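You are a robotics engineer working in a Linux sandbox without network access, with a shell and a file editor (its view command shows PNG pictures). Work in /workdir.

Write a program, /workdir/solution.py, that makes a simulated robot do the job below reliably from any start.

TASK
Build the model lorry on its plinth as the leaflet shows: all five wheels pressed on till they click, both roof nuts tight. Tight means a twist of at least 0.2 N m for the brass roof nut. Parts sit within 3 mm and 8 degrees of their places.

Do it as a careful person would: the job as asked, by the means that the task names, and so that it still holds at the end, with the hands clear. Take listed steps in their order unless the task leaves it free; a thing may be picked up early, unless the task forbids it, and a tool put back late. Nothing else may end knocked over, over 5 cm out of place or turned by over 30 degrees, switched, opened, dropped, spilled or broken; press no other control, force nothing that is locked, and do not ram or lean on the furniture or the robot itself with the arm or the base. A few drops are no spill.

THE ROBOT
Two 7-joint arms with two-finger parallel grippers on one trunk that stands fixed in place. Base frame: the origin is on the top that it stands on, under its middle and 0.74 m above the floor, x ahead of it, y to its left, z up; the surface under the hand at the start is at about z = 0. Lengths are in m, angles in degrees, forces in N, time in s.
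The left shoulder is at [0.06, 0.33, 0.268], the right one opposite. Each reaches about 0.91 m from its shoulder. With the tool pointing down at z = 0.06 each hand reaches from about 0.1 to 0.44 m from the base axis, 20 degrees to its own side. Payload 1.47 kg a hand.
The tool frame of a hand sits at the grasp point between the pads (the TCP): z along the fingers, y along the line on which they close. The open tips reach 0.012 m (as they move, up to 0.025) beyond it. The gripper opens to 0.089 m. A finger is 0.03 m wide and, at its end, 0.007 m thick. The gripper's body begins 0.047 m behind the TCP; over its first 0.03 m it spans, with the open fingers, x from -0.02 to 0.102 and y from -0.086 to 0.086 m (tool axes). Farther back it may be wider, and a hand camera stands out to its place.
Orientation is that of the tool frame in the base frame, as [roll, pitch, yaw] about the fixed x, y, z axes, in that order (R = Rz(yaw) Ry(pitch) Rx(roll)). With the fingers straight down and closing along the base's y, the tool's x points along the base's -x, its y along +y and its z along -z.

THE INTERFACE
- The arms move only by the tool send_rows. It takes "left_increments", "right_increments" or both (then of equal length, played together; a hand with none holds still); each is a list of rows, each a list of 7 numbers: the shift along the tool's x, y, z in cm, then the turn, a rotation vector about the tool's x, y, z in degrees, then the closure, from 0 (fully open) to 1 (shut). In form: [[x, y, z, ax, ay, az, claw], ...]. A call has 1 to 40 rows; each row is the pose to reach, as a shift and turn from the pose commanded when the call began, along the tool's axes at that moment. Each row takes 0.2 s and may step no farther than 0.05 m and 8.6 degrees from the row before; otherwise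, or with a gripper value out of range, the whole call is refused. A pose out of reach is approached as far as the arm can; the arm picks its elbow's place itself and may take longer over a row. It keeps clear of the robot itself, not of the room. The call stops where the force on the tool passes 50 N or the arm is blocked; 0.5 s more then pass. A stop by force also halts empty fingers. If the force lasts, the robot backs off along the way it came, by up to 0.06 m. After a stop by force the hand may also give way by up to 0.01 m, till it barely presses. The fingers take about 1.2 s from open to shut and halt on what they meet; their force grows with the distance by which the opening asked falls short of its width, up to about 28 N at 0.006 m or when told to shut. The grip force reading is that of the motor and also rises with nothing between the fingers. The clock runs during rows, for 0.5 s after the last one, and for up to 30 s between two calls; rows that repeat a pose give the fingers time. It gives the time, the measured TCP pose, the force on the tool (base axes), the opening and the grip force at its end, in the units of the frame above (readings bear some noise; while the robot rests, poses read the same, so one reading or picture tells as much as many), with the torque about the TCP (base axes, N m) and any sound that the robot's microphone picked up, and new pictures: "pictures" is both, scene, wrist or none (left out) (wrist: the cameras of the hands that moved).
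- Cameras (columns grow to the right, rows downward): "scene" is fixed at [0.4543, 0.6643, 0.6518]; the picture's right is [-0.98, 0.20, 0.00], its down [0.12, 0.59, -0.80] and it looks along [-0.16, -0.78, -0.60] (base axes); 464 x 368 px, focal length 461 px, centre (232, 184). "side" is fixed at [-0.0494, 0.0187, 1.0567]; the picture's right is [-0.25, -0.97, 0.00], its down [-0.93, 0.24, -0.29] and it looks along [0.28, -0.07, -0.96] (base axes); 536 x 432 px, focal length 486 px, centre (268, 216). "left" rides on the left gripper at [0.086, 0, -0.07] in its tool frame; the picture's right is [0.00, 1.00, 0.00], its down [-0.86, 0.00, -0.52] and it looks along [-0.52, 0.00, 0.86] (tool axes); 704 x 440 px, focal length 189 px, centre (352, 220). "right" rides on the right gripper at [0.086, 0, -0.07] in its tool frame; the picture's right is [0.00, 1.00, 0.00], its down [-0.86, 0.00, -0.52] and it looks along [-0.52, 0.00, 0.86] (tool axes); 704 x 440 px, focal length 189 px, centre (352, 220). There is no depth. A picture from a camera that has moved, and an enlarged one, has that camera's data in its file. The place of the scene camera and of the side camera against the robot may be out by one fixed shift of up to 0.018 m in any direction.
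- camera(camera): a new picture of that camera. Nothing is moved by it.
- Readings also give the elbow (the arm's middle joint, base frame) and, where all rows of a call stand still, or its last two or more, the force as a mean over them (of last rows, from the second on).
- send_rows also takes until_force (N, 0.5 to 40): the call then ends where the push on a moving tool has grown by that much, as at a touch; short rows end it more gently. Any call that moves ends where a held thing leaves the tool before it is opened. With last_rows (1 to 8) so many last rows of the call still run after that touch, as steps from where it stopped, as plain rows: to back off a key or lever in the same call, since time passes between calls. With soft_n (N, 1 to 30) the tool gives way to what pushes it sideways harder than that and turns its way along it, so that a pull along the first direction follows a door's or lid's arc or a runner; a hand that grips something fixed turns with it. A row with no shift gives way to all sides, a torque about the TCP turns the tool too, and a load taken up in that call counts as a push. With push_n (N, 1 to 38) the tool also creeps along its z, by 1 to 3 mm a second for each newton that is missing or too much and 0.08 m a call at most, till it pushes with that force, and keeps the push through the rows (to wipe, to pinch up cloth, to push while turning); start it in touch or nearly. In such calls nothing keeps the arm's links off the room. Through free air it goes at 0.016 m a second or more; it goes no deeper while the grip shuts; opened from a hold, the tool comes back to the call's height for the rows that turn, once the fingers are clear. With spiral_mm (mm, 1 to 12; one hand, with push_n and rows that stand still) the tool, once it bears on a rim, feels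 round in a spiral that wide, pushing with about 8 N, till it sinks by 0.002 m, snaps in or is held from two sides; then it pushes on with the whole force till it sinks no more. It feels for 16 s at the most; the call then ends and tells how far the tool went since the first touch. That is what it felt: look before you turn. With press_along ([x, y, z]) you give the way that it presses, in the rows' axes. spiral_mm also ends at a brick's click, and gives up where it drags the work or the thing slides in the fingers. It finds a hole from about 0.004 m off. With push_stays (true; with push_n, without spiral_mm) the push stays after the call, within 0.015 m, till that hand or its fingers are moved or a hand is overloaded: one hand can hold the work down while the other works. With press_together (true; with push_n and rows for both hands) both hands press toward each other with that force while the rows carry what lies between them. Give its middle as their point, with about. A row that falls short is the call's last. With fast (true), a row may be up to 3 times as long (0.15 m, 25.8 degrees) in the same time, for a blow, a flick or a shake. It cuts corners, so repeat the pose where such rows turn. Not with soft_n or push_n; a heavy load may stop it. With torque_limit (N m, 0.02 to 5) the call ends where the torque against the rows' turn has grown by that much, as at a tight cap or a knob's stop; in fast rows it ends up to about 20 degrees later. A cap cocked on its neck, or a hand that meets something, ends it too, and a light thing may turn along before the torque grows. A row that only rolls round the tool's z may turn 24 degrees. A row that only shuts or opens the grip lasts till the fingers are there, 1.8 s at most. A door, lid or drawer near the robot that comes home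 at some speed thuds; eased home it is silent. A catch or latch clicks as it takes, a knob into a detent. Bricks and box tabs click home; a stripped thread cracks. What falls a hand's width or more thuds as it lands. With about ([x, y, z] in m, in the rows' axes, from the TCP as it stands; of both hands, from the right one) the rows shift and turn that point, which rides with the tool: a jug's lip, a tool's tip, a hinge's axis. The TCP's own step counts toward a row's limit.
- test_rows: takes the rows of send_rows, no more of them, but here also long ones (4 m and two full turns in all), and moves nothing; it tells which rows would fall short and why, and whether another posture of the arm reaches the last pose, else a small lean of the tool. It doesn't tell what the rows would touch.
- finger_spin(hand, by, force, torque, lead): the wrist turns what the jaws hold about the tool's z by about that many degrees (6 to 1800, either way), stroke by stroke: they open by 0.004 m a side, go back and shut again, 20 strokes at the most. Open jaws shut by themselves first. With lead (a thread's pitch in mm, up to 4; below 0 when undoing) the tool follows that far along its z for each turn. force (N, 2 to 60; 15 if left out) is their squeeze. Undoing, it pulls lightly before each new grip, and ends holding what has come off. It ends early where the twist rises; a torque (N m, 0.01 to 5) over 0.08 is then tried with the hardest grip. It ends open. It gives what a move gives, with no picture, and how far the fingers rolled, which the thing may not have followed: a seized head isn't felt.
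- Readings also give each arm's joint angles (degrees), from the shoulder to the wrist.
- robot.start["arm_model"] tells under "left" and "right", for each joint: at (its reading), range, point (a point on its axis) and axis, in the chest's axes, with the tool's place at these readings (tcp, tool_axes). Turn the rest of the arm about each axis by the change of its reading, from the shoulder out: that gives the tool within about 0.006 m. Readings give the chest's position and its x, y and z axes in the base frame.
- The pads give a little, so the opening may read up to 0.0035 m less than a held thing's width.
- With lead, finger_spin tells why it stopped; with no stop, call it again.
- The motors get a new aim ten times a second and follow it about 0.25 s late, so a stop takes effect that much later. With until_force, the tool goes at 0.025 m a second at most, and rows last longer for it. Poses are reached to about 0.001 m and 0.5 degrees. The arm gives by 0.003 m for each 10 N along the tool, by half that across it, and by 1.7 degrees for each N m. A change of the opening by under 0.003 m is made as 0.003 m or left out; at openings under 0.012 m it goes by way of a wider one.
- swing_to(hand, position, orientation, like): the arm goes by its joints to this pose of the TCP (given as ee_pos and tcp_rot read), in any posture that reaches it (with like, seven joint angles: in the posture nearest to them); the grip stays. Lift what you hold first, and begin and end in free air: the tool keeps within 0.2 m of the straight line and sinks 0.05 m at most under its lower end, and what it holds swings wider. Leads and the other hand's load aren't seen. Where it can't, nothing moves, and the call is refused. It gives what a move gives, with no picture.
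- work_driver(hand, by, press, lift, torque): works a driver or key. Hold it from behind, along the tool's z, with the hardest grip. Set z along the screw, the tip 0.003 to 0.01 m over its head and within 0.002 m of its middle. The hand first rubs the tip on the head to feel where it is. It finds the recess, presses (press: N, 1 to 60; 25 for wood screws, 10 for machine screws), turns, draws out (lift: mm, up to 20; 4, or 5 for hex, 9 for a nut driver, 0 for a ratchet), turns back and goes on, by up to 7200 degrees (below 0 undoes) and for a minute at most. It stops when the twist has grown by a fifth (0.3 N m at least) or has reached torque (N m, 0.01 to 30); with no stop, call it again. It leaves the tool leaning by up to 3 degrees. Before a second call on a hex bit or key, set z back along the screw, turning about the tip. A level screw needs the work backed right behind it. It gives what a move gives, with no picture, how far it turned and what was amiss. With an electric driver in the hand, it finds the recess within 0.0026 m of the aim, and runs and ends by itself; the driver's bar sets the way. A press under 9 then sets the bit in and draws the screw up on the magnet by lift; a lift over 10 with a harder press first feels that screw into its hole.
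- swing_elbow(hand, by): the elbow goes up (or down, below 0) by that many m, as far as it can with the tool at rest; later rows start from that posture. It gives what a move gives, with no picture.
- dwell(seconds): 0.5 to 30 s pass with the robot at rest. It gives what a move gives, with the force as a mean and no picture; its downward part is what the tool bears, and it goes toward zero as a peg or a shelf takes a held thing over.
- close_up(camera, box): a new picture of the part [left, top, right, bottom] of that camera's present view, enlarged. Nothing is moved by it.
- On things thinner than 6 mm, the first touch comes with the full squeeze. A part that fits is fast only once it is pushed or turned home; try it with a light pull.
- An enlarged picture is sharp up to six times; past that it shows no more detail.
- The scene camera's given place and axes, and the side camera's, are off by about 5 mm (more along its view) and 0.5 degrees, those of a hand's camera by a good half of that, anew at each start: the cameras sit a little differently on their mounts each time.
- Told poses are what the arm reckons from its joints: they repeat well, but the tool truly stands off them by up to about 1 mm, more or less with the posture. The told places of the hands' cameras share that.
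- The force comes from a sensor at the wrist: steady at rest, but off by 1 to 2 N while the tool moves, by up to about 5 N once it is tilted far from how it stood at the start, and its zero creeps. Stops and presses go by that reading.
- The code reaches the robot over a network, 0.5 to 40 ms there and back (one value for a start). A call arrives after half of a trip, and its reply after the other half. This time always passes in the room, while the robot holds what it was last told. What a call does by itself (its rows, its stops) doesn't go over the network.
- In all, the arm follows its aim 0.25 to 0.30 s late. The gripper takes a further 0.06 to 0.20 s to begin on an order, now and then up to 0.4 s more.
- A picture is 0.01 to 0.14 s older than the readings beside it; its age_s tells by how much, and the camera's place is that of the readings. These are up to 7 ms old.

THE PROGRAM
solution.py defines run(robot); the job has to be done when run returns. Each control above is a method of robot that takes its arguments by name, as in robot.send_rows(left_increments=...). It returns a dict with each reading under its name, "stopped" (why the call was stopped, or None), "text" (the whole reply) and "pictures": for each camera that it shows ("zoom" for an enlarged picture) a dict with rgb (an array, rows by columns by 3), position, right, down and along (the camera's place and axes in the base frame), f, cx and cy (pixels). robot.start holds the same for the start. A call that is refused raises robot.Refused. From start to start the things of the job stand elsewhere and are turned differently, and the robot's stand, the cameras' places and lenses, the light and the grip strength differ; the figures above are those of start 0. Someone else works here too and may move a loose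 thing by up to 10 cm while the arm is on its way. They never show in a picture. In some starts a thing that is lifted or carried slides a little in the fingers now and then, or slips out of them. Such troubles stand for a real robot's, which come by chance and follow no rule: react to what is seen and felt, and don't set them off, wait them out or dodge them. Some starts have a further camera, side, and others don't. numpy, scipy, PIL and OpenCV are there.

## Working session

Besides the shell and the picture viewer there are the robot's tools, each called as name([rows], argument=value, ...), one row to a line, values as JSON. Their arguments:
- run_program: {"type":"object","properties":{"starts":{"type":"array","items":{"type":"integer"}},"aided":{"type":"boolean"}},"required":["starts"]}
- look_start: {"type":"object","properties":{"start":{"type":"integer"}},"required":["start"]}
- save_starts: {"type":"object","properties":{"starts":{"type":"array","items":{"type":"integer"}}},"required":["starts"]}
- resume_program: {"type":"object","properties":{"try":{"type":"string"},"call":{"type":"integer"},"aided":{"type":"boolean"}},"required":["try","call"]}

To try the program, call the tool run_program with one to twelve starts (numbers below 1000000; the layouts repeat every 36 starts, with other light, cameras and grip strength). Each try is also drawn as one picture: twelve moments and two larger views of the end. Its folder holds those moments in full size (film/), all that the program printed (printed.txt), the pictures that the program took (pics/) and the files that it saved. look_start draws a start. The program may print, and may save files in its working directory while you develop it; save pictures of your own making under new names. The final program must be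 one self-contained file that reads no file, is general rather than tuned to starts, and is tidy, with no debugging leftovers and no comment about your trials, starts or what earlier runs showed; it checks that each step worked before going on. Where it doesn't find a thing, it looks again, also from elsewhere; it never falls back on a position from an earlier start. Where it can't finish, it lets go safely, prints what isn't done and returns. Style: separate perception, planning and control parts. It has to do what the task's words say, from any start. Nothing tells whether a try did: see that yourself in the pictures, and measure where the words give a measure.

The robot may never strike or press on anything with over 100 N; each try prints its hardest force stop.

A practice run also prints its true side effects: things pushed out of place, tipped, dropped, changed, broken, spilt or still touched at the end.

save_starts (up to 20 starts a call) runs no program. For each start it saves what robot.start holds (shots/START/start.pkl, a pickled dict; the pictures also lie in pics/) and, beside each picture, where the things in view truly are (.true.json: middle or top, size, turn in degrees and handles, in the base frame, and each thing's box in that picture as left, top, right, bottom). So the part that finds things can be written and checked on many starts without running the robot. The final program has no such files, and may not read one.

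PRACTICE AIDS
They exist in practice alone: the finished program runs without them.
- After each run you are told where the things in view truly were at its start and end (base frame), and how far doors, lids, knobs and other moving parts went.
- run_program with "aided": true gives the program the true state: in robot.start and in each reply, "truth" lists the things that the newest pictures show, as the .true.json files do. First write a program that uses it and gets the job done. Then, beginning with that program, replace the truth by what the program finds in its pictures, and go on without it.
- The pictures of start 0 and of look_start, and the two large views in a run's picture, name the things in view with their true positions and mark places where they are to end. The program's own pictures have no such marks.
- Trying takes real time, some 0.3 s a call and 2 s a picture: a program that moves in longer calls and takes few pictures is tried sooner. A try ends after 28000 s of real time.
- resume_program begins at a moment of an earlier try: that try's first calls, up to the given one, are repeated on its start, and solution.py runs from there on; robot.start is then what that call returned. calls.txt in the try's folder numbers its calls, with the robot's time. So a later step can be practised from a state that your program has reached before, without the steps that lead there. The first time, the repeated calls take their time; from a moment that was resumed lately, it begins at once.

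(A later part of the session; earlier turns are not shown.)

```bash
cd /workdir && cat src/c1_edges.py src/c2_search.py src/c3_room.py src/c4_bench.py
```

```text
# ======================================================================================
# Perception
# ======================================================================================

class View:
    """A picture with the pose of its camera (x right, y down, z along), the hand in it and what blocks it."""

    def __init__(self, rgb, camera, focal, centre, hand):
        self.rgb = rgb
        self.camera = camera
        self.focal = focal
        self.centre = np.asarray(centre, float)
        self.hand = hand
        self.blockers = []
        self.size = np.array(rgb.shape[1::-1])
        self.tone = np.log(rgb.astype(np.float32) + 25)

    def project(self, points):
        local = carry(inverse(self.camera), points)
        depth = np.maximum(local[..., 2:], 1e-3)
        return self.centre + self.focal * local[..., :2] / depth

    def inside(self, pixels, border=0):
        return ((pixels >= border) & (pixels <= self.size - 1 - border)).all(-1)

    def rays(self, pixels):
        flat = (np.asarray(pixels, float) - self.centre) / self.focal
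        return np.concatenate([flat, np.ones(flat.shape[:-1] + (1,))], -1) @ self.camera[:3, :3].T

    def on_level(self, pixels, height):
        rays = self.rays(pixels)
        return self.camera[:3, 3] + rays * (height - self.camera[2, 3]) / np.minimum(rays[..., 2:], -1e-6)

    def pixel_size(self, point):
        return carry(inverse(self.camera), point)[2] / self.focal

    @cached_property
    def against_table(self):
        """How each pixel differs from the green table top in hue, in richness and in light."""
        tone = np.log(cv2.GaussianBlur(self.rgb.astype(np.float32), (0, 0), 1.0) + 4)
        light = tone[..., 1]
        tint = light[..., None] - tone[..., ::2]
        samples, levels = tint[::3, ::3].reshape(-1, 2), light[::3, ::3].ravel()
        greenish = (samples.sum(1) > 0.24) & (levels > 3.4)
        green = np.array([0.21, 0.17])
        for width in (0.1, 0.07, 0.05, 0.04, 0.04):
            weights = greenish * np.exp(-0.5 * ((samples - green) ** 2).sum(1) / width**2) + 1e-12
            green = weights @ samples / weights.sum()
        tint = tint - green
        return tint @ unit(green[::-1] * [1, -1]), tint @ unit(green), light - weights @ levels / weights.sum()

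    @cached_property
    def bare(self):
        """Which pixels show the bare table top."""
        hue, richness, light = self.against_table
        stray = np.hypot(hue / 0.075, richness / np.where(richness > 0, 0.16, 0.11))
        return ndimage.binary_opening((stray < 1) & (light > -1.2) & (light < 0.55), np.ones((3, 3)))

    @cached_property
    def filled(self):
        """Which pixels show anything but the table top, small holes in things included."""
        return ndimage.binary_fill_holes(~self.bare)

    def brassy(self, mask):
        hue, richness, light = self.against_table
        return np.mean(((richness - hue > 0.35) | (light > 0.4))[mask]) > 0.4

    @cached_property
    def open_table(self):
        """The wide, even stretches of bare table top: no look-alike with an edge round it counts."""
        hue, _, light = self.against_table
        even = (np.abs(hue) < 0.05) & (ndimage.gaussian_gradient_magnitude(light, 0.8) < 0.035)
        labels, _ = ndimage.label(ndimage.binary_opening(self.bare & even, np.ones((3, 3))))
        return ndimage.binary_dilation((labels > 0) & (np.bincount(labels.ravel())[labels] > 2500)) & self.bare

    def silhouette(self, shape, where, shrink=1):
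        """The pixels that a shape covers, in a picture made smaller by a whole factor."""
        canvas = np.zeros((self.size[::-1] + shrink - 1) // shrink, np.uint8)
        pixels = np.clip(self.project(carry(where, shape.corners)) / shrink, -4000, 4000)
        for hull in np.split(np.rint(pixels * 16).astype(np.int32), np.cumsum([len(h) for h in shape.hulls])[:-1]):
            cv2.fillConvexPoly(canvas, cv2.convexHull(hull), 1, shift=4)
        return canvas.astype(bool)

    def covered(self, drawn, margin):
        """The pixels that some shapes cover or come near to."""
        mask = np.zeros(self.size[::-1], np.uint8)
        for shape, where in drawn:
            width = 1 + 2 * int(np.ceil(margin / max(self.pixel_size(where[:3, 3]), 0.15 * MM)))
            mask |= cv2.dilate(self.silhouette(shape, where).astype(np.uint8), np.ones((width, width), np.uint8))
        return mask > 0

    def missing(self, shape, where):
        """The share of a shape's silhouette in which the bare table top shows instead."""
        width = 1 + 2 * int(np.ceil(1.5 * MM / max(self.pixel_size(where[:3, 3]), 0.15 * MM)))
        inner = cv2.erode(self.silhouette(shape, where).astype(np.uint8), np.ones((width, width), np.uint8)) > 0
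        return np.count_nonzero(inner & ~self.filled) / max(np.count_nonzero(inner), 1)

    def blocked(self, points):
        hidden = np.zeros(len(points), bool)
        for shape, where, skin in self.blockers:
            back = inverse(where)
            hidden |= shape.hides(carry(back, points), carry(back, self.camera[:3, 3]), skin)
        return hidden

    def edges(self, shape, where):
        """The visible edge points of a shape (own frame), their pixels and their normals in the picture."""
        eye = carry(inverse(where), self.camera[:3, 3])
        points, tangents = shape.outline(eye)
        steep = np.abs((unit(eye - points) * tangents).sum(1)) > 0.97
        keep = self.inside(self.project(carry(where, points)), 3) & ~steep
        points, tangents = points[keep], tangents[keep]
        keep = ~shape.hides(points, eye) & ~self.blocked(carry(where, points))
        points, tangents = points[keep], tangents[keep]
        pixels = self.project(carry(where, points))
        along = unit(self.project(carry(where, points + 0.1 * MM * tangents)) - pixels)
        return points, pixels, along[:, ::-1] * [1, -1]

    def contrast(self, pixels, normals, reach):
        """The steps in colour met along each normal within reach pixels: offsets and strengths (0 to 1)."""
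        offsets = np.arange(-reach - 4, reach + 5)
        along = normals[:, ::-1] * [-1, 1]
        profile = 0
        for slide in (-1.5, 0, 1.5):
            spots = (pixels + slide * along)[:, None] + offsets[:, None] * normals[:, None]
            profile = profile + cv2.remap(self.tone, spots.astype(np.float32), None, cv2.INTER_LINEAR,
                                          borderMode=cv2.BORDER_REPLICATE) / 3
        slope = np.linalg.norm(ndimage.gaussian_filter1d(profile, 0.9, axis=1, order=1), axis=2)[:, 3:-3]
        before, middle, after = slope[:, :-2], slope[:, 1:-1], slope[:, 2:]
        peak = (middle >= before) & (middle > after)
        nudge = 0.5 * (before - after) / np.minimum(before - 2 * middle + after, -1e-9)
        return offsets[4:-4] + np.where(peak, nudge, 0), np.where(peak, middle**2 / (middle**2 + 0.04**2), 0)


@dataclass
class Fit:
    """A fitted pose and the share of the shape's edges that the picture bears out."""
    pose: np.ndarray
    support: float


def fit_edges(view, shape, guess, spread, reach, axes=np.eye(3), start=None):
    """Fit a shape's pose to the edges in a view.

    spread tells how far the pose may be off the guess, as shifts along the axes and turns about them;
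    reach is how far edges are sought from the start, which is the guess unless another is given.
    """
    whiten = np.kron(np.eye(2), axes.T @ guess[:3, :3]) / np.maximum(spread, 1e-6)[:, None]
    prior = whiten.T @ whiten
    where = guess if start is None else start
    for narrowing in (1.0, 0.4, 0.0):
        points, pixels, normals = view.edges(shape, where)
        if len(points) < 12:
            return Fit(guess, 0.0)
        width = np.clip(narrowing * reach / view.pixel_size(carry(where, points.mean(0))), 2.5, 80)
        offsets, strengths = view.contrast(pixels, normals, int(width) + 1)
        moved = [view.project(carry(where @ from_twist(step), points)) for step in 1e-5 * np.eye(6)]
        slopes = ((np.array(moved) - pixels) * normals).sum(2).T / 1e-5
        so_far, step, index = to_twist(inverse(guess) @ where), np.zeros(6), np.arange(len(slopes))
        for sigma in np.maximum(width * np.geomspace(0.6, 0.25, 8), 0.8):
            votes = strengths * np.exp(-0.5 * ((offsets - (slopes @ step)[:, None]) / sigma) ** 2)
            best = votes.argmax(1)
            pull = slopes.T * votes[index, best] / (2 * sigma) ** 2
            step = np.linalg.solve(pull @ slopes + prior, pull @ offsets[index, best] - prior @ so_far)
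        where = where @ from_twist(step)
    return Fit(where, float(votes.max(1).mean()))


def track(view, shape, guess, spread, axes=np.eye(3), reach=3 * MM, enough=0.7):
    """The best fit near a guess; unless the first one is good enough, others are begun round about."""
    best = fit_edges(view, shape, guess, spread, reach, axes)
    for angle in np.arange(6) * np.pi / 3:
        if best.support < enough:
            offset = axes @ np.clip(1.3 * reach * turn(Z, angle) @ X, -2 * spread[:3], 2 * spread[:3])
            other = fit_edges(view, shape, guess, spread, reach, axes, shifted(guess, offset))
            best = max(best, other, key=lambda fit: fit.support)
    again = fit_edges(view, shape, guess, spread, MM, axes, best.pose)
    return again if again.support > 0.9 * best.support else best


def find_mount(view, tool, opening):
    """How the camera truly sits on the hand, from where it sees the fingers."""
    spread = np.array([4 * MM, 4 * MM, 4 * MM, 0.2 * DEG, 0.2 * DEG, 0.2 * DEG])
    view.blockers = []
    fit = track(view, draw_finger_edges(opening), tool, spread, tool[:3, :3], 3.5 * MM, enough=0.9)
    return Fit(inverse(fit.pose) @ view.camera, fit.support)


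ON_TABLE = np.array([5 * MM, 5 * MM, 0.5 * MM, 0.1 * DEG, 0.1 * DEG, 8 * DEG])


def find_patches(view, hidden):
    """The whole patches in a view that stand out from the table top, less thin cords and what is hidden."""
    scale = view.pixel_size(view.on_level(view.size / 2, 0))
    brush = cv2.getStructuringElement(cv2.MORPH_ELLIPSE, (1 + 2 * int(np.clip(3.2 * MM / scale, 2, 12)),) * 2)
    solid = ~view.bare & ~hidden
    holes, _ = ndimage.label(~solid)
    solid |= (np.bincount(holes.ravel()) * scale**2 < (9 * MM) ** 2)[holes]
    labels, count = ndimage.label(cv2.morphologyEx(solid.astype(np.uint8), cv2.MORPH_OPEN, brush))
    cut = np.r_[labels[0], labels[-1], labels[:, 0], labels[:, -1]]
    return [labels == label for label in range(1, count + 1) if label not in cut]


def centroid(mask):
    moments = cv2.moments(mask.astype(np.uint8))
    return np.array([moments["m10"], moments["m01"]]) / max(moments["m00"], 1)


def overlap(first, second):
    return np.count_nonzero(first & second) / max(np.count_nonzero(first | second), 1)


def match_outline(view, patch, hidden, shape, rest, shrink=3):
    """The places and turns on the table at which a shape, resting in a given way, covers a patch best."""
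    small, seen = patch[::shrink, ::shrink], ~hidden[::shrink, ::shrink]
    middle = carry(rest, shape.middle)
    spot = view.on_level(centroid(patch), middle[2])
    yaws = np.linspace(0, 2 * np.pi, int(np.clip(shape.radius / MM, 24, 90)), endpoint=False)
    poses, scores = [], []
    for yaw in yaws:
        where = pose(spot, turn(Z, yaw)) @ pose(-middle) @ rest
        drawn = view.silhouette(shape, where, shrink) & seen
        if not 0.3 < drawn.sum() / max(small.sum(), 1) < 3:
            return []
        poses.append(shifted(where, spot - view.on_level(centroid(drawn) * shrink, middle[2])))
        scores.append(overlap(view.silhouette(shape, poses[-1], shrink) & seen, small))
    scores = np.array(scores)
    peaks = (scores >= ndimage.maximum_filter1d(scores, len(yaws) // 8, mode="wrap")) & (scores > 0.55)
    return [poses[index] for index in np.argsort(-scores) if peaks[index]][:4]


def recognise(view, patch, hidden, shape, rests):
    """The pose at which a shape explains a patch best, scored by its edges and by its silhouette."""
    def judge(guess, enough):
        fit = track(view, shape, guess, ON_TABLE, reach=max(4 * MM, 0.06 * shape.radius), enough=enough)
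        fit.pose = slid(guess, fit.pose)
        drawn = view.silhouette(shape, fit.pose)
        shown = drawn.any() and np.mean(hidden[drawn]) < 0.25
        return Fit(fit.pose, shown * fit.support * overlap(drawn & ~hidden, patch) ** 2)

    fits = [judge(guess, 0) for rest in rests for guess in match_outline(view, patch, hidden, shape, rest)]
    fits += [judge(fit.pose, 0.7) for fit in fits if fit.support > 0.25 and shape.radius > 0.06]
    return max(fits, key=lambda fit: fit.support, default=Fit(np.eye(4), 0.0))


class Room:
    """What stands round the kit, as a map of heights that every glimpse of bare table cuts down."""

    CELL = 0.0125
    CORNER = np.array([-0.45, -1.25, 0.0])
    CELLS = (120, 184, 72)
    TALLEST = 0.28

    def __init__(self):
        self.spots = self.CORNER + np.moveaxis(np.indices(self.CELLS[:2] + (1,)), 0, -1)[:, :, 0] * self.CELL
        self.heights = np.full(self.CELLS[:2], self.TALLEST)
        self.field = None

    def carve(self, view, free):
        """Lower the map under every ray that ends on one of the free pixels."""
        for level in np.arange(0, self.TALLEST, self.CELL):
            points = self.spots + level * Z
            seen = cv2.remap(free.astype(np.uint8), view.project(points).astype(np.float32), None, cv2.INTER_NEAREST)
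            seen = (seen > 0) & (unit(points - view.camera[:3, 3])[..., 2] < -0.4)
            self.heights[seen] = np.minimum(self.heights[seen], level)

    def clear(self, points, margin):
        """Take off the map a thing that is known better, given points all over it."""
        outline = cv2.convexHull(np.rint((points - self.CORNER)[:, 1::-1] / self.CELL).astype(np.int32))
        footprint = cv2.fillConvexPoly(np.zeros(self.CELLS[:2], np.uint8), outline, 1)
        self.heights[ndimage.distance_transform_edt(footprint == 0) * self.CELL <= margin] = 0

    def top(self):
        """The table top's cells, and those behind it where the robot stands; beyond them are the walls."""
        labels, _ = ndimage.label(self.heights == 0)
        sizes = np.bincount(labels.ravel())
        cells = np.argwhere((labels > 0) & (sizes[labels] > 60))
        cells = np.vstack([cells, cells * [0, 1]])[:, ::-1].astype(np.int32)
        return cv2.fillConvexPoly(np.zeros(self.CELLS[:2], np.uint8), cv2.convexHull(cells), 1) > 0

    def settle(self):
        """Work out how far each place is from the room. Where the robot stands there is nothing but the robot."""
        robot = np.linalg.norm(self.spots[:, :, None] - FEET, axis=-1).min(-1) < 0.1
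        heights = np.where(robot | (self.spots[..., 0] < 0.03), 0, ndimage.grey_opening(self.heights, 2))
        heights = np.where(self.top(), heights, np.inf)
        solid = np.arange(self.CELLS[2]) * self.CELL < heights[..., None] - 1e-6
        self.field = (ndimage.distance_transform_edt(~solid) - 0.5) * self.CELL

    def clearance(self, points):
        if self.field is None:
            return np.full(points.shape[:-1], 1.0)
        cells = np.moveaxis((points - self.CORNER) / self.CELL, -1, 0)
        return ndimage.map_coordinates(self.field, cells, order=1, mode="nearest")


class Bench:
    """All that is known of the kit and of the room."""

    def __init__(self):
        self.things = [member for kind in KIT for member in Thing(kind).family]
        self.room = Room()

    def all(self, kind):
        return [thing for thing in self.things if thing.kind is kind]

    @property
    def lost(self):
        return [thing for thing in self.things if thing.place is None]

    @property
    def placed(self):
        return [thing for thing in self.things if thing.root.place is not None]

    def drawn(self, without=None):
        return [(thing.kind.shape, thing.pose) for thing in self.placed if thing is not without]

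    def surface(self, near, without=None):
        """Points all over the things within a hand's size of a point."""
        points = np.vstack([np.zeros((0, 3))] + [carry(where, shape.surface) for shape, where in self.drawn(without)
                                                 if np.linalg.norm(where[:3, 3] - near) < 0.16 + shape.radius])
        return points[np.linalg.norm(points - near, axis=1) < 0.16]

    def _stage(self, view, thing):
        """Tell a view what may hide a thing from it."""
        view.blockers = [(*view.hand, -1.5 * MM)] + [
            (shape, where, 0.5 * MM) for shape, where in self.drawn(thing)
            if np.linalg.norm(where[:3, 3] - thing.pose[:3, 3]) < 0.06 + shape.radius + thing.kind.shape.radius]

    def measure(self, view, thing, spread, axes=np.eye(3)):
        """Bring a thing's pose up to date from a view. Tells whether it was found near where it was taken to be."""
        self._stage(view, thing)
        fit = track(view, thing.kind.shape, thing.pose, spread, axes)
        missing = view.missing(thing.kind.shape, fit.pose)
        trace("measure", thing, fit, missing)
        if fit.support < 0.4 or missing > 0.1:
            return False
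        thing.pose = fit.pose
        return True

    def forget_moved(self, view):
        for thing in self.placed:
            if thing.bearer is None:
                drawn = view.silhouette(thing.whole, thing.pose)
                if np.count_nonzero(drawn & view.open_table) > 0.3 * max(np.count_nonzero(drawn), 30):
                    trace("forgot", thing.kind.name)
                    thing.put(None)

    def strangers(self, view):
        """For each patch of a wide view that may be a part not yet known, points on the table that frame it."""
        frames = []
        for patch in find_patches(view, view.covered(self.drawn() + [view.hand], 4 * MM)):
            pixels = np.argwhere(patch)[:, ::-1]
            middle, size = (pixels.min(0) + pixels.max(0)) / 2, np.ptp(pixels, axis=0)
            spot = view.on_level(middle, 0.01)
            extent = size.max() * view.pixel_size(spot)
            if 0.012 < extent < 0.45 and unit(spot - view.camera[:3, 3])[2] < -0.55:
                frames.append(view.camera[:3, 3] + view.rays(middle + np.outer([-1, 1], 0.62 * size + 5)))
        return frames

    def explains(self, view, point):
        """Whether a known thing covers the pixel of a point."""
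        column, row = np.rint(view.project(point)).astype(int)
        return view.covered(self.drawn(), 2 * MM)[row, column]

    def identify(self, view):
        """Give a place to each lost thing that a close view shows."""
        view.blockers = [(*view.hand, -1.5 * MM)]
        hidden = view.covered(self.drawn() + [view.hand], 3 * MM)
        for patch in find_patches(view, hidden):
            patch = ndimage.binary_fill_holes(patch)
            if patch.sum() * view.pixel_size(view.on_level(centroid(patch), 0)) ** 2 < (12 * MM) ** 2:
                continue
            wanted = {thing.kind: thing for thing in self.lost if thing.kind.brass in (None, view.brassy(patch))}
            fits = {thing: recognise(view, patch, hidden, thing.whole, [kind.upright]) for kind, thing in wanted.items()}
            best = max(fits, key=lambda thing: fits[thing].support, default=None)
            trace("identify", fits)
            if best and fits[best].support > 0.42:
                best.put(fits[best].pose)

    def map_room(self, view):
        self.room.carve(view, view.open_table | view.covered(self.drawn(), 5 * MM) & ~view.covered([view.hand], 0))
        for thing in self.placed:
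            if thing.bearer is None:
                self.room.clear(carry(thing.pose, thing.whole.corners), 0.025)


def trace(*details):
    pass
```

```bash
cd /workdir && cat src/d1_kinematics.py src/d2_planner.py src/e1_control.py src/f1_job.py
```

```text
# ======================================================================================
# Planning
# ======================================================================================

TRAVEL_LEVEL = 0.21
LOOKOUT_LEVEL = 0.34
FLIGHT_FLOOR = 0.15


class Chain:
    """An arm's chain of joints, for whole arrays of postures at once."""

    # Ways to hold the arm, each a typical posture and the joint that stays as it is there.
    # The elbow out to a side gets round obstacles and the wrist's stop; the wrist turned over gets nearer to the foot.
    STYLES = (((0, -10, 0, 115, 0, 75, 0), 2),
              ((0, -20, 40, 115, 0, 75, 0), 2), ((0, -20, -40, 115, 0, 75, 0), 2),
              ((0, -10, 0, 135, 163, -50, 0), 4), ((0, -10, 0, 135, -163, -50, 0), 4))
    TUCKED = np.array([0, -28, 0, 122, 0, 86, 0]) * DEG
    PARKED = np.array([0, -30, 0, 80, 0, 60, 0]) * DEG
    STRETCHED_ELBOW = 30 * DEG

    def __init__(self, start, side):
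        model = start["arm_model"][side]
        chest = np.array(start["chest position"])
        self.zero = np.array(model["at"]) * DEG
        self.limits = np.array(model["range"]).T * DEG
        self.limits[0, 3] = self.STRETCHED_ELBOW
        self.points = np.array(model["point"]) + chest
        self.axes = unit(np.array(model["axis"]))
        self.tool = pose(np.array(model["tcp"]) + chest, straighten(np.transpose(model["tool_axes"])))
        self.foot = self.points[0] * [1, 1, 0]
        self.column = np.array([(*self.foot[:2], level, radius) for level, radius in (
            (0, 0.066), (0.04, 0.06), (0.08, 0.06), (0.12, 0.062), (0.17, 0.072), (0.22, 0.085), (0.28, 0.092))])

    def forward(self, postures):
        """The tool's poses, and the points and axes of the joints."""
        rotations, shifts = np.tile(np.eye(3), (len(postures), 1, 1)), np.zeros((len(postures), 3))
        points, axes = [], []
        for point, axis, angles in zip(self.points, self.axes, (postures - self.zero).T[..., None, None]):
            points.append(rotations @ point + shifts)
            axes.append(rotations @ axis)
            cross = np.cross(np.eye(3), axis)
            rotations = rotations @ (np.eye(3) + np.sin(angles) * cross + (1 - np.cos(angles)) * (cross @ cross))
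            shifts = points[-1] - rotations @ point
        frames = np.tile(np.eye(4), (len(postures), 1, 1))
        frames[:, :3, :3], frames[:, :3, 3] = rotations, shifts
        return frames @ self.tool, np.stack(points, 1), np.stack(axes, 1)

    def solve(self, tools, style=STYLES[0]):
        """Postures in one style for tool poses, and how far each keeps from the joints' limits."""
        tools = np.asarray(tools)
        postures = np.tile(np.multiply(style[0], DEG), (len(tools), 1))
        seeds = self.forward(postures)[0]
        have, want = (where[:, :2, 3] - self.foot[:2] for where in (seeds, tools))
        postures[:, 0] = wrap(np.arctan2(want[:, 1], want[:, 0]) - np.arctan2(have[:, 1], have[:, 0]))
        seeds, _, axes = self.forward(postures)
        roll = Rotation.from_matrix(tools[:, :3, :3] @ seeds[:, :3, :3].transpose(0, 2, 1)).as_rotvec()
        postures[:, 6] = (roll * axes[:, 6]).sum(1)
        free = np.arange(7) != style[1]
        for _ in range(25):
            reached, points, axes = self.forward(postures)
            turns = Rotation.from_matrix(tools[:, :3, :3] @ reached[:, :3, :3].transpose(0, 2, 1)).as_rotvec()
            misses = np.c_[tools[:, :3, 3] - reached[:, :3, 3], turns]
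            if np.abs(misses).max() < 1e-5:
                break
            slopes = np.concatenate([np.cross(axes, reached[:, None, :3, 3] - points), axes], 2)[:, free]
            steps = np.linalg.solve(slopes @ slopes.transpose(0, 2, 1) + 1e-5 * np.eye(6), slopes @ misses[..., None])
            postures[:, free] += steps[..., 0] / np.maximum(1, np.abs(steps).max(1) / 0.35)
        postures[:, 6] = wrap(postures[:, 6])
        room = np.minimum(postures - self.limits[0], self.limits[1] - postures).min(1)
        return postures, np.where(np.abs(misses).max(1) < 1e-4, room, -np.inf)

    def tucked(self, posture):
        """The hand drawn in and up on its present bearing, with the wrist straight and its roll kept."""
        x, y, _ = self.forward(posture[None])[0][0, :3, 3] - self.foot
        return np.r_[np.arctan2(y, x), self.TUCKED[1:6], posture[6]]

    def balls(self, postures):
        """Balls that cover the moving arm: their centres for each posture, their radii, and how many lie inboard."""
        tools, points, axes = self.forward(postures)
        upper = [points[:, 0] + share * (points[:, 2] - points[:, 0]) for share in (0.35, 0.7)] + [points[:, 3]]
        fore = [points[:, 4] - back * axes[:, 4] for back in (0.28, 0.21, 0.14, 0.07, 0)]
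        hand = HAND_BALLS[:, :3] @ tools[:, :3, :3].transpose(0, 2, 1) + tools[:, None, :3, 3]
        radii = np.r_[0.07, 0.06, 0.08, 0.055, 0.05, 0.045, 0.045, 0.05, HAND_BALLS[:, 3]]
        return np.concatenate([np.stack(upper + fore, 1), hand], 1), radii, 6


@dataclass
class Stand:
    """An arm's way to a tool pose: straight down from a posture at travel level."""
    arm: "Arm"
    tool: np.ndarray
    above: np.ndarray
    merit: float


def overhead(tool, level=TRAVEL_LEVEL):
    return shifted(tool, max(level - tool[2, 3], 0) * Z)


class Planner:
    """Chooses arms, grasps, postures and routes that keep clear of everything known."""

    LEANS = np.array([0, -15, 15, -30, 30, -42, 42]) * DEG
    JOINT_ROOM = 4 * DEG
    CLEARANCE = 4 * MM
    FINGER_PLAY = 5 * MM
    RELEASE_PLAY = 3 * MM

    def __init__(self, bench, arms):
        self.bench = bench
        self.arms = arms

    def clearance(self, arm, postures, other_posture=Chain.PARKED):
        """How far the arm keeps, in each posture, from the room and from the rest of the robot."""
        other = next(each for each in self.arms if each is not arm).chain
        centres, radii, inboard = arm.chain.balls(postures)
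        other_centres, other_radii, _ = other.balls(other_posture[None])
        body = np.vstack([POLE_BALLS, other.column, np.c_[other_centres[0], other_radii]])
        gaps = self.bench.room.clearance(centres) - radii
        for balls, first in ((body, 0), (arm.chain.column, inboard)):
            apart = np.linalg.norm(centres[:, first:, None] - balls[:, :3], axis=-1) - balls[:, 3]
            gaps[:, first:] = np.minimum(gaps[:, first:], apart.min(-1) - radii[first:])
        return gaps.min(1)

    def stands(self, arm, tools):
        """The ways in which an arm can come down to any of some tool poses, the best first."""
        found = []
        tools = [tool for tool in tools if np.linalg.norm((tool[:3, 3] - arm.chain.foot)[:2]) < 0.92]
        for index, style in enumerate(Chain.STYLES):
            if not tools:
                break
            postures, room = arm.chain.solve(np.array([(tool, overhead(tool)) for tool in tools]).reshape(-1, 4, 4), style)
            low, high = postures[::2], postures[1::2]
            room = room.reshape(-1, 2).min(1) - np.pi * (np.abs(low - high)[:, 6] > np.pi / 2)
            clearance = np.min([self.clearance(arm, each) for each in (low, (low + high) / 2, high)], 0)
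            merit = np.minimum(room / (25 * DEG), 1) + np.minimum(clearance / 0.04, 1) - 0.15 * index
            good = (room > self.JOINT_ROOM) & (clearance > self.CLEARANCE)
            found += [Stand(arm, tools[each], high[each], merit[each]) for each in np.flatnonzero(good)]
            tools = [tool for tool, done in zip(tools, good) if not done]
        return sorted(found, key=lambda stand: -stand.merit + 0.03 * abs(stand.above[6] - arm.posture[6]))

    @staticmethod
    def hand_fits(tool, openings, points):
        """Whether the hand, at each of some openings, stays off the table and off some points."""
        for opening in openings:
            hand = draw_hand(round(opening, 4), with_camera=True)
            if carry(tool, hand.corners)[:, 2].min() < 1.5 * MM or hand.distance(carry(inverse(tool), points)) < 1.2 * MM:
                return False
        return True

    def hand_stand(self, arm, tools, openings, points):
        """The best stand at any of some tool poses at which the fingers have room as well."""
        return next((stand for stand in self.stands(arm, tools) if self.hand_fits(stand.tool, openings, points)), None)

    def picking(self, arm, part, grasp):
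        tools = [part.pose @ twin @ grasp.tool for twin in part.kind.twins]
        openings = grasp.width, max(grasp.width + 2 * self.FINGER_PLAY, 13 * MM)
        return self.hand_stand(arm, tools, openings, self.bench.surface(part.middle, without=part))

    def placing(self, arm, part, grasp, seat):
        tools = [seat @ twin @ grasp.tool for twin in part.kind.twins]
        openings = grasp.width, max(grasp.width + 2 * self.RELEASE_PLAY, 13 * MM)
        return self.hand_stand(arm, tools, openings, self.bench.surface(seat[:3, 3], without=part))

    def transfer(self, part, seat, arms):
        """A grasp, and a stand to take a part with it, such that the same hand can set it down on a seat."""
        for lean in self.LEANS[:1] if part.kind is NUT else self.LEANS:
            options = []
            for rank, arm in enumerate(arms):
                for order, grasp in enumerate(part.kind.grasps(lean)):
                    on_part = draw_hand(grasp.width + MM).distance(carry(inverse(grasp.tool), part.kind.shape.surface))
                    pick = on_part > -0.1 * MM and self.picking(arm, part, grasp)
                    place = pick and self.placing(arm, part, grasp, seat)
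                    if place:
                        options.append((min(pick.merit, place.merit) - 0.5 * rank - 0.3 * (order // 2), grasp, pick))
            if options:
                return max(options, key=lambda option: option[0])[1:]
        return None

    def squeezing(self, step, chassis, arms):
        """A stand with one fingertip on a wheel's hub, just under the axle, and the other behind the deck's pins."""
        side = step.axis[1]
        tilt = turn(X, -side * 21 * DEG)
        hub = np.array([step.place[0], side * 49, AXLE_LEVEL - 5.5]) * MM
        middle = hub + tilt @ [0, -side * 0.0285, tip_reach(0.056)]
        tools = [chassis.pose @ pose(middle, tilt @ hand_down(yaw)) for yaw in (0, np.pi)]
        return next((stand for arm in arms for stand in self.stands(arm, tools)), None)

    def lookouts(self, spot, arms):
        """Postures from which a hand's camera has a spot of the table and its surroundings in view."""
        for arm in sorted(arms, key=lambda arm: abs(np.linalg.norm(spot - arm.chain.foot) - 0.35)):
            x, y, _ = spot - arm.chain.foot
            bearing = np.arctan2(y, x)
            position = arm.chain.foot + np.clip(np.hypot(x, y), 0.24, 0.55) * turn(Z, bearing) @ X + LOOKOUT_LEVEL * Z
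            sign = -1 if arm.posture[6] > 0 else 1
            yaws = bearing + sign * np.array([90, 0, -90]) * DEG
            for stand in self.stands(arm, [pose(position, hand_down(yaw)) for yaw in yaws]):
                yield stand

    def routes(self, arm, goal):
        """Chains of postures that lead an arm to a goal through free air, the shortest first."""
        def ways_out(posture):
            tool, tucked = arm.chain.forward(posture[None])[0][0], arm.chain.tucked(posture)
            lifted, room = arm.chain.solve([overhead(tool, LOOKOUT_LEVEL)])
            ways = [[], [tucked], [np.r_[tucked[:6], 0]]]
            return ways + ([[lifted[0]], [lifted[0], tucked]] if room[0] > 0 else [])

        other = next(each for each in self.arms if each is not arm)
        chains = [np.array([arm.posture, *out, *back[::-1], goal])
                  for out, back in itertools.product(ways_out(arm.posture), ways_out(goal))]
        for chain in sorted(chains, key=lambda chain: (np.abs(np.diff(chain, axis=0)).max(1) + 0.3).sum()):
            path = np.vstack([np.linspace(first, last, 4 + int(np.abs(last - first).max() / (4 * DEG)))
                              for first, last in zip(chain, chain[1:])])
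            centres, radii, _ = arm.chain.balls(path)
            lowest = (centres[..., 2] - radii).min(1)
            clearance = self.clearance(arm, path, other.posture)
            if (clearance.min() > min(0.02, clearance[0] - 2 * MM, clearance[-1] - 2 * MM)
                    and lowest.min() > min(FLIGHT_FLOOR + 0.02, lowest[0] - 5 * MM, lowest[-1] - 5 * MM)):
                yield [leg for first, last in zip(chain, chain[1:]) for leg in self._legs(arm, first, last)]

    def _legs(self, arm, first, last):
        """A move by the joints, cut into pieces in which the tool keeps near to a straight line."""
        places = arm.chain.forward(np.linspace(first, last, 9))[0][:, :3, 3]
        if np.linalg.norm(places - np.linspace(places[0], places[-1], 9), axis=1).max() < 0.12:
            return [last]
        return self._legs(arm, first, (first + last) / 2) + self._legs(arm, (first + last) / 2, last)


# ======================================================================================
# Control
# ======================================================================================

class Setback(Exception):
    """Something went wrong that a fresh attempt may mend."""


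class Arm:
    """One arm with its gripper and its camera."""

    def __init__(self, robot, side):
        self.robot = robot
        self.side = side
        self.chain = Chain(robot.start, side)
        self.whole_picture = robot.start["pictures"][side]
        self.reading = robot.start
        self.aim = self.tool
        self.claw = 0.0
        self.mount = CAMERA
        self.calibrated = False
        self.clicked = False
        self.palm = Thing(Kind("hand", Shape()))
        self.palm.put(self.tool)

    @property
    def tool(self):
        axes = Rotation.from_euler("xyz", self.reading[self.side + "_tcp_rot"], degrees=True).as_matrix()
        return pose(self.reading[self.side + "_ee_pos"], axes)

    @property
    def posture(self):
        return np.array(self.reading[self.side + "_joint angles"]) * DEG

    @property
    def opening(self):
        return self.reading[self.side + "_grip_width"]

    @property
    def force(self):
        return np.array(self.reading[self.side + "_wrist_force"])

    @property
    def torque(self):
        return np.array(self.reading[self.side + "_ft_torque"])

    @property
    def held(self):
        return self.palm.load[0] if self.palm.load else None

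    def _note(self, reply, aim):
        """Keep a reply, and the pose from which the robot will count the next rows."""
        self.reading = reply
        self.palm.put(self.tool)
        self.clicked |= "snap" in str(reply.get("heard"))
        self.aim = self.tool if aim is None or reply["stopped"] or gap(aim, self.tool)[0] > 12 * MM else aim
        return reply["stopped"]

    def _send(self, twists, aim, **options):
        rows = [[*map(float, twist[:3] * 100), *map(float, twist[3:] / DEG), self.claw] for twist in twists]
        return self._note(self.robot.send_rows(**{self.side + "_increments": rows}, **options), aim)

    def move(self, target, stride=30 * MM, **options):
        """Go straight to a pose. Tells why the robot stopped on the way, if it did."""
        twist = to_twist(inverse(self.aim) @ target)
        count = int(np.ceil(max(np.linalg.norm(twist[:3]) / stride, np.linalg.norm(twist[3:]) / (8 * DEG), 1)))
        return self._send(np.linspace(0, 1, min(count, 39) + 1)[1:, None] * twist, target, **options)

    def stay(self, rows, **options):
        return self._send(np.zeros((rows, 6)), self.aim, **options)

    def swing(self, posture):
        target = self.chain.forward(posture[None])[0][0]
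        angles = Rotation.from_matrix(target[:3, :3]).as_euler("xyz", degrees=True)
        reply = self.robot.swing_to(hand=self.side, position=target[:3, 3].tolist(), orientation=angles.tolist(),
                                    like=(posture / DEG).tolist())
        return self._note(reply, target)

    def spin(self, angle, **options):
        self._note(self.robot.finger_spin(hand=self.side, by=float(angle / DEG), **options), None)
        return self.reading

    def grip(self, opening):
        self.claw = float(np.clip(1 - opening / FULL_OPENING, 0, 1))
        self.stay(2)

    def _view(self, picture):
        return View(picture["rgb"], self.tool @ self.mount, picture["f"], (picture["cx"] - 0.5, picture["cy"] - 0.5),
                    (draw_hand(round(self.opening, 4)), self.tool))

    def look(self):
        return self._view(self.robot.camera(camera=self.side)["pictures"][self.side])

    def look_at(self, points):
        """An enlarged picture that takes in the points."""
        whole = self.whole_picture
        size = np.array(whole["rgb"].shape[1::-1])
        local = carry(inverse(self.tool @ self.mount), points)
        pixels = (whole["cx"], whole["cy"]) + whole["f"] * local[:, :2] / np.maximum(local[:, 2:], 0.01)
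        low, high = np.clip([pixels.min(0), pixels.max(0)], 0, size)
        half = size / 2 * np.clip(((high - low) / size).max(), 1 / 6, 1)
        middle = np.clip((low + high) / 2, half, size - half)
        box = np.rint(np.r_[middle - half, middle + half]).astype(int).tolist()
        return self._view(self.robot.close_up(camera=self.side, box=box)["pictures"]["zoom"])

    def calibrate(self):
        """Learn how the camera sits, from a close look at the empty fingers."""
        self.grip(50 * MM)
        tip = tip_reach(self.opening)
        view = self.look_at(carry(self.tool, cuboid((0, 0, tip - 0.018), (0.02, 0.039, 0.022))))
        fit = find_mount(view, self.tool, self.opening)
        trace("mount", fit)
        if fit.support > 0.7:
            self.mount, self.calibrated = fit.pose, True


# ======================================================================================
# The job
# ======================================================================================

LOOSE = np.array([4 * MM, 4 * MM, 0.8 * MM, 0.4 * DEG, 0.4 * DEG, 5 * DEG])
IN_HAND = np.array([2.5 * MM, 0.4 * MM, 2 * MM, 1 * DEG, 2 * DEG, 1 * DEG])
SEATED = np.array([1.5 * MM, 1.5 * MM, 1.5 * MM, 2 * DEG, 2 * DEG, 3 * DEG])


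class Builder:
    """Finds the kit and works through the leaflet."""

    SURVEY = ((0.3, 0.08), (0.3, -0.33), (0.5, -0.15), (0.25, -0.55), (0.5, -0.5), (0.16, -0.05), (0.5, 0.2))
    HOVER = 0.072
    TOUCH = 4.0

    def __init__(self, robot):
        self.robot = robot
        self.arms = [Arm(robot, side) for side in ("left", "right")]
        self.bench = Bench()
        self.planner = Planner(self.bench, self.arms)
        self.chassis = self.bench.all(CHASSIS)[0]
        self.fitted = {}

    # ---- getting about

    def go(self, arm, target, **options):
        """A straight move that has to arrive."""
        stopped = arm.move(target, **options)
        if stopped or gap(arm.tool, target)[0] > 2.5 * MM:
            raise Setback(f"the {arm.side} hand did not arrive: {stopped}")

    def fly(self, arm, goal):
        """Rise to travel level, then swing to a posture."""
        if arm.tool[2, 3] < TRAVEL_LEVEL - 0.01:
            arm.move(overhead(arm.aim))
        for route in itertools.islice(self.planner.routes(arm, goal), 4):
            try:
                for posture in route:
                    if stopped := arm.swing(posture):
                        raise Setback(f"the {arm.side} arm was stopped: {stopped}")
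                return
            except self.robot.Refused:
                trace("refused")
                if posture is not route[0]:
                    break
        raise Setback(f"no way for the {arm.side} arm")

    def park(self, arm):
        if np.abs(arm.posture - Chain.PARKED)[:6].max() > 15 * DEG:
            self.fly(arm, np.r_[Chain.PARKED[:6], np.clip(arm.posture[6], -2.5, 2.5)])

    def travel(self, stand):
        """Bring an arm over its stand, with the other one out of the way."""
        self.arms.sort(key=lambda arm: arm is not stand.arm)
        self.park(self.arms[1])
        self.fly(stand.arm, stand.above)

    # ---- finding things

    def scan(self, stand):
        arm = stand.arm
        self.travel(stand)
        if not arm.calibrated and not arm.held:
            arm.calibrate()
        view = arm.look()
        self.bench.forget_moved(view)
        closer = []
        for frame in self.bench.strangers(view):
            done = any(each.focal > 3 * view.focal and each.inside(each.project(frame)).all() for each in closer)
            if self.bench.lost and not done and not self.bench.explains(view, frame.mean(0)):
                closer.append(arm.look_at(frame))
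                self.bench.identify(closer[-1])
        self.bench.map_room(view)

    def survey(self):
        for index, spot in enumerate(self.SURVEY):
            if index < 2 or self.bench.lost:
                for stand in list(itertools.islice(self.planner.lookouts(np.r_[spot, 0], self.arms), 3)):
                    self.scan(stand)
            if index:
                self.bench.room.settle()

    def frame(self, thing, margin=8 * MM):
        corners = carry(thing.pose, thing.kind.shape.corners)
        return np.vstack([corners + offset for offset in cuboid((0, 0, 0), margin)])

    # ---- taking a part

    def fetch(self, part, step):
        plan = self.planner.transfer(part, self.seat(step, step.short * MM), self.arms)
        if plan is None:
            raise Setback(f"no way to bring the {part.kind.name}")
        grasp, stand = plan
        arm, before = stand.arm, part.pose
        trace("plan", part, grasp, stand)
        self.travel(stand)
        arm.grip(max(grasp.width + 2 * Planner.FINGER_PLAY, 13 * MM))
        self.go(arm, overhead(stand.tool, self.HOVER + tip_reach(grasp.width)))
        if not self.bench.measure(arm.look_at(self.frame(part)), part, LOOSE):
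            raise Setback(f"the {part.kind.name} is not there")
        tool = slid(before, part.pose) @ inverse(before) @ stand.tool
        self.go(arm, overhead(tool, arm.aim[2, 3]))
        self.go(arm, tool, until_force=self.TOUCH)
        arm.grip(0)
        trace("grip", arm, grasp)
        if not -4 * MM < arm.opening - grasp.width < 2 * MM:
            raise Setback(f"the fingers missed the {part.kind.name}")
        part.put(inverse(grasp.tool), arm.palm)
        self.go(arm, shifted(arm.aim, 0.02 * Z), stride=7 * MM)
        return arm, grasp

    # ---- setting it in its place

    def bearer(self, step):
        return self.bench.all(step.bearer)[0]

    def seat(self, step, out=0.0):
        return self.bearer(step).pose @ step.seat(out)

    def sight(self, arm, step, part):
        """See the held part and its bearer in one picture."""
        bearer = self.bearer(step)
        seat = self.seat(step)[:3, 3]
        view = arm.look_at(np.vstack([self.frame(part, 4 * MM), cuboid(seat, (0.035, 0.035, 0.005))]))
        if not self.bench.measure(view, part, IN_HAND, arm.tool[:3, :3]):
            raise Setback(f"the {part.kind.name} is not as it was in the hand")
        if not self.bench.measure(view, self.chassis, LOOSE):
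            raise Setback("the chassis is not there")
        if bearer is not self.chassis and not self.bench.measure(view, bearer, SEATED):
            raise Setback(f"the {bearer.kind.name} is not there")

    def over_seat(self, step, part, out):
        """The tool pose that holds a part so far out from its seat, turned as little as can be."""
        seat = self.seat(step, out)
        goal = min((seat @ twin for twin in part.kind.twins), key=lambda where: gap(where, part.pose)[1])
        return goal @ inverse(part.place)

    def set_down(self, arm, part, grasp, step):
        stand = self.planner.placing(arm, part, grasp, self.seat(step, step.short * MM))
        if stand is None:
            raise Setback(f"no way to set the {part.kind.name} in its place")
        self.travel(stand)
        self.sight(arm, step, part)
        entry = step.entry * MM
        self.go(arm, overhead(self.over_seat(step, part, entry + 7 * MM), arm.aim[2, 3]))
        self.go(arm, self.over_seat(step, part, entry + 7 * MM), stride=20 * MM)
        self.sight(arm, step, part)
        self.go(arm, self.over_seat(step, part, entry + 3 * MM))
        if step.kind is WHEEL:
            arm.move(self.over_seat(step, part, step.short * MM), stride=2.5 * MM, until_force=self.TOUCH)
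            self.sight(arm, step, part)
        else:
            arm.move(self.over_seat(step, part, -2.5 * MM), stride=2 * MM, until_force=self.TOUCH)
        trace("inserted", arm, self.offset(step, part))
        if step.kind is STEERING_WHEEL:
            self.press(arm, step, part)
        if step.kind is NUT:
            self.screw(arm, step, part)
        self.release(arm, part, step)

    def offset(self, step, part):
        """A part's shift and turn from its seat."""
        seat = self.seat(step)
        return min((to_twist(inverse(seat) @ part.pose @ twin) for twin in part.kind.twins),
                   key=lambda twist: np.linalg.norm(twist[3:]))

    def release(self, arm, part, step):
        bearer = self.bearer(step)
        part.put(inverse(bearer.pose) @ part.pose, bearer)
        arm.grip(max(arm.opening + 2 * Planner.RELEASE_PLAY + MM, 13 * MM))
        self.go(arm, shifted(arm.aim, 0.045 * Z), stride=12 * MM)
        view = arm.look_at(self.frame(part, 25 * MM))
        self.bench.measure(view, self.chassis, LOOSE)
        self.bench.measure(view, part, SEATED)
        trace("released", arm, self.offset(step, part))

    def press(self, arm, step, part):
        arm.clicked = False
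        for force in (12, 20, 28):
            if not arm.clicked:
                arm.move(self.over_seat(step, part, -12 * MM), stride=1 * MM, until_force=force)
                trace("pressed", arm, self.offset(step, part))

    def screw(self, arm, step, part):
        for _ in range(3):
            reply = arm.spin(1800 * DEG, lead=1.0, torque=0.3, force=15)
            trace("spun", arm, reply)

    def squeeze(self, step, part):
        """Click a wheel home between the fingers, one on its hub and one behind the deck's pins."""
        stand = self.planner.squeezing(step, self.chassis, self.arms)
        if stand is None:
            raise Setback("no way to press the wheel")
        arm, on_chassis = stand.arm, inverse(self.chassis.pose) @ stand.tool
        self.travel(stand)
        arm.grip(0.076)
        self.go(arm, overhead(stand.tool, 0.135))
        self.bench.measure(arm.look_at(self.frame(part, 30 * MM)), self.chassis, LOOSE)
        self.go(arm, overhead(self.chassis.pose @ on_chassis, 0.11))
        self.go(arm, self.chassis.pose @ on_chassis, until_force=self.TOUCH)
        arm.clicked = False
        for _ in range(3):
            if not arm.clicked:
                arm.grip(0)
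                arm.stay(3)
                trace("squeezed", arm)
                arm.grip(0.07)
        part.put(step.seat(), self.chassis)
        self.go(arm, shifted(arm.aim, 0.05 * Z), stride=12 * MM)
        view = arm.look_at(self.frame(part, 25 * MM))
        self.bench.measure(view, self.chassis, LOOSE)
        self.bench.measure(view, part, SEATED)
        trace("released", arm, self.offset(step, part))

    def carry_out(self, step):
        part = next(thing for thing in self.bench.all(step.kind) if thing not in self.fitted.values())
        arm, grasp = self.fetch(part, step)
        self.set_down(arm, part, grasp, step)
        if step.kind is WHEEL:
            self.squeeze(step, part)
        self.fitted[step] = part

    def build(self):
        if self.bench.lost:
            self.survey()
        for step in LEAFLET:
            if step not in self.fitted:
                trace("step", self, step)
                self.carry_out(step)
        for arm in self.arms:
            self.park(arm)


def run(robot):
    Builder(robot).build()
```

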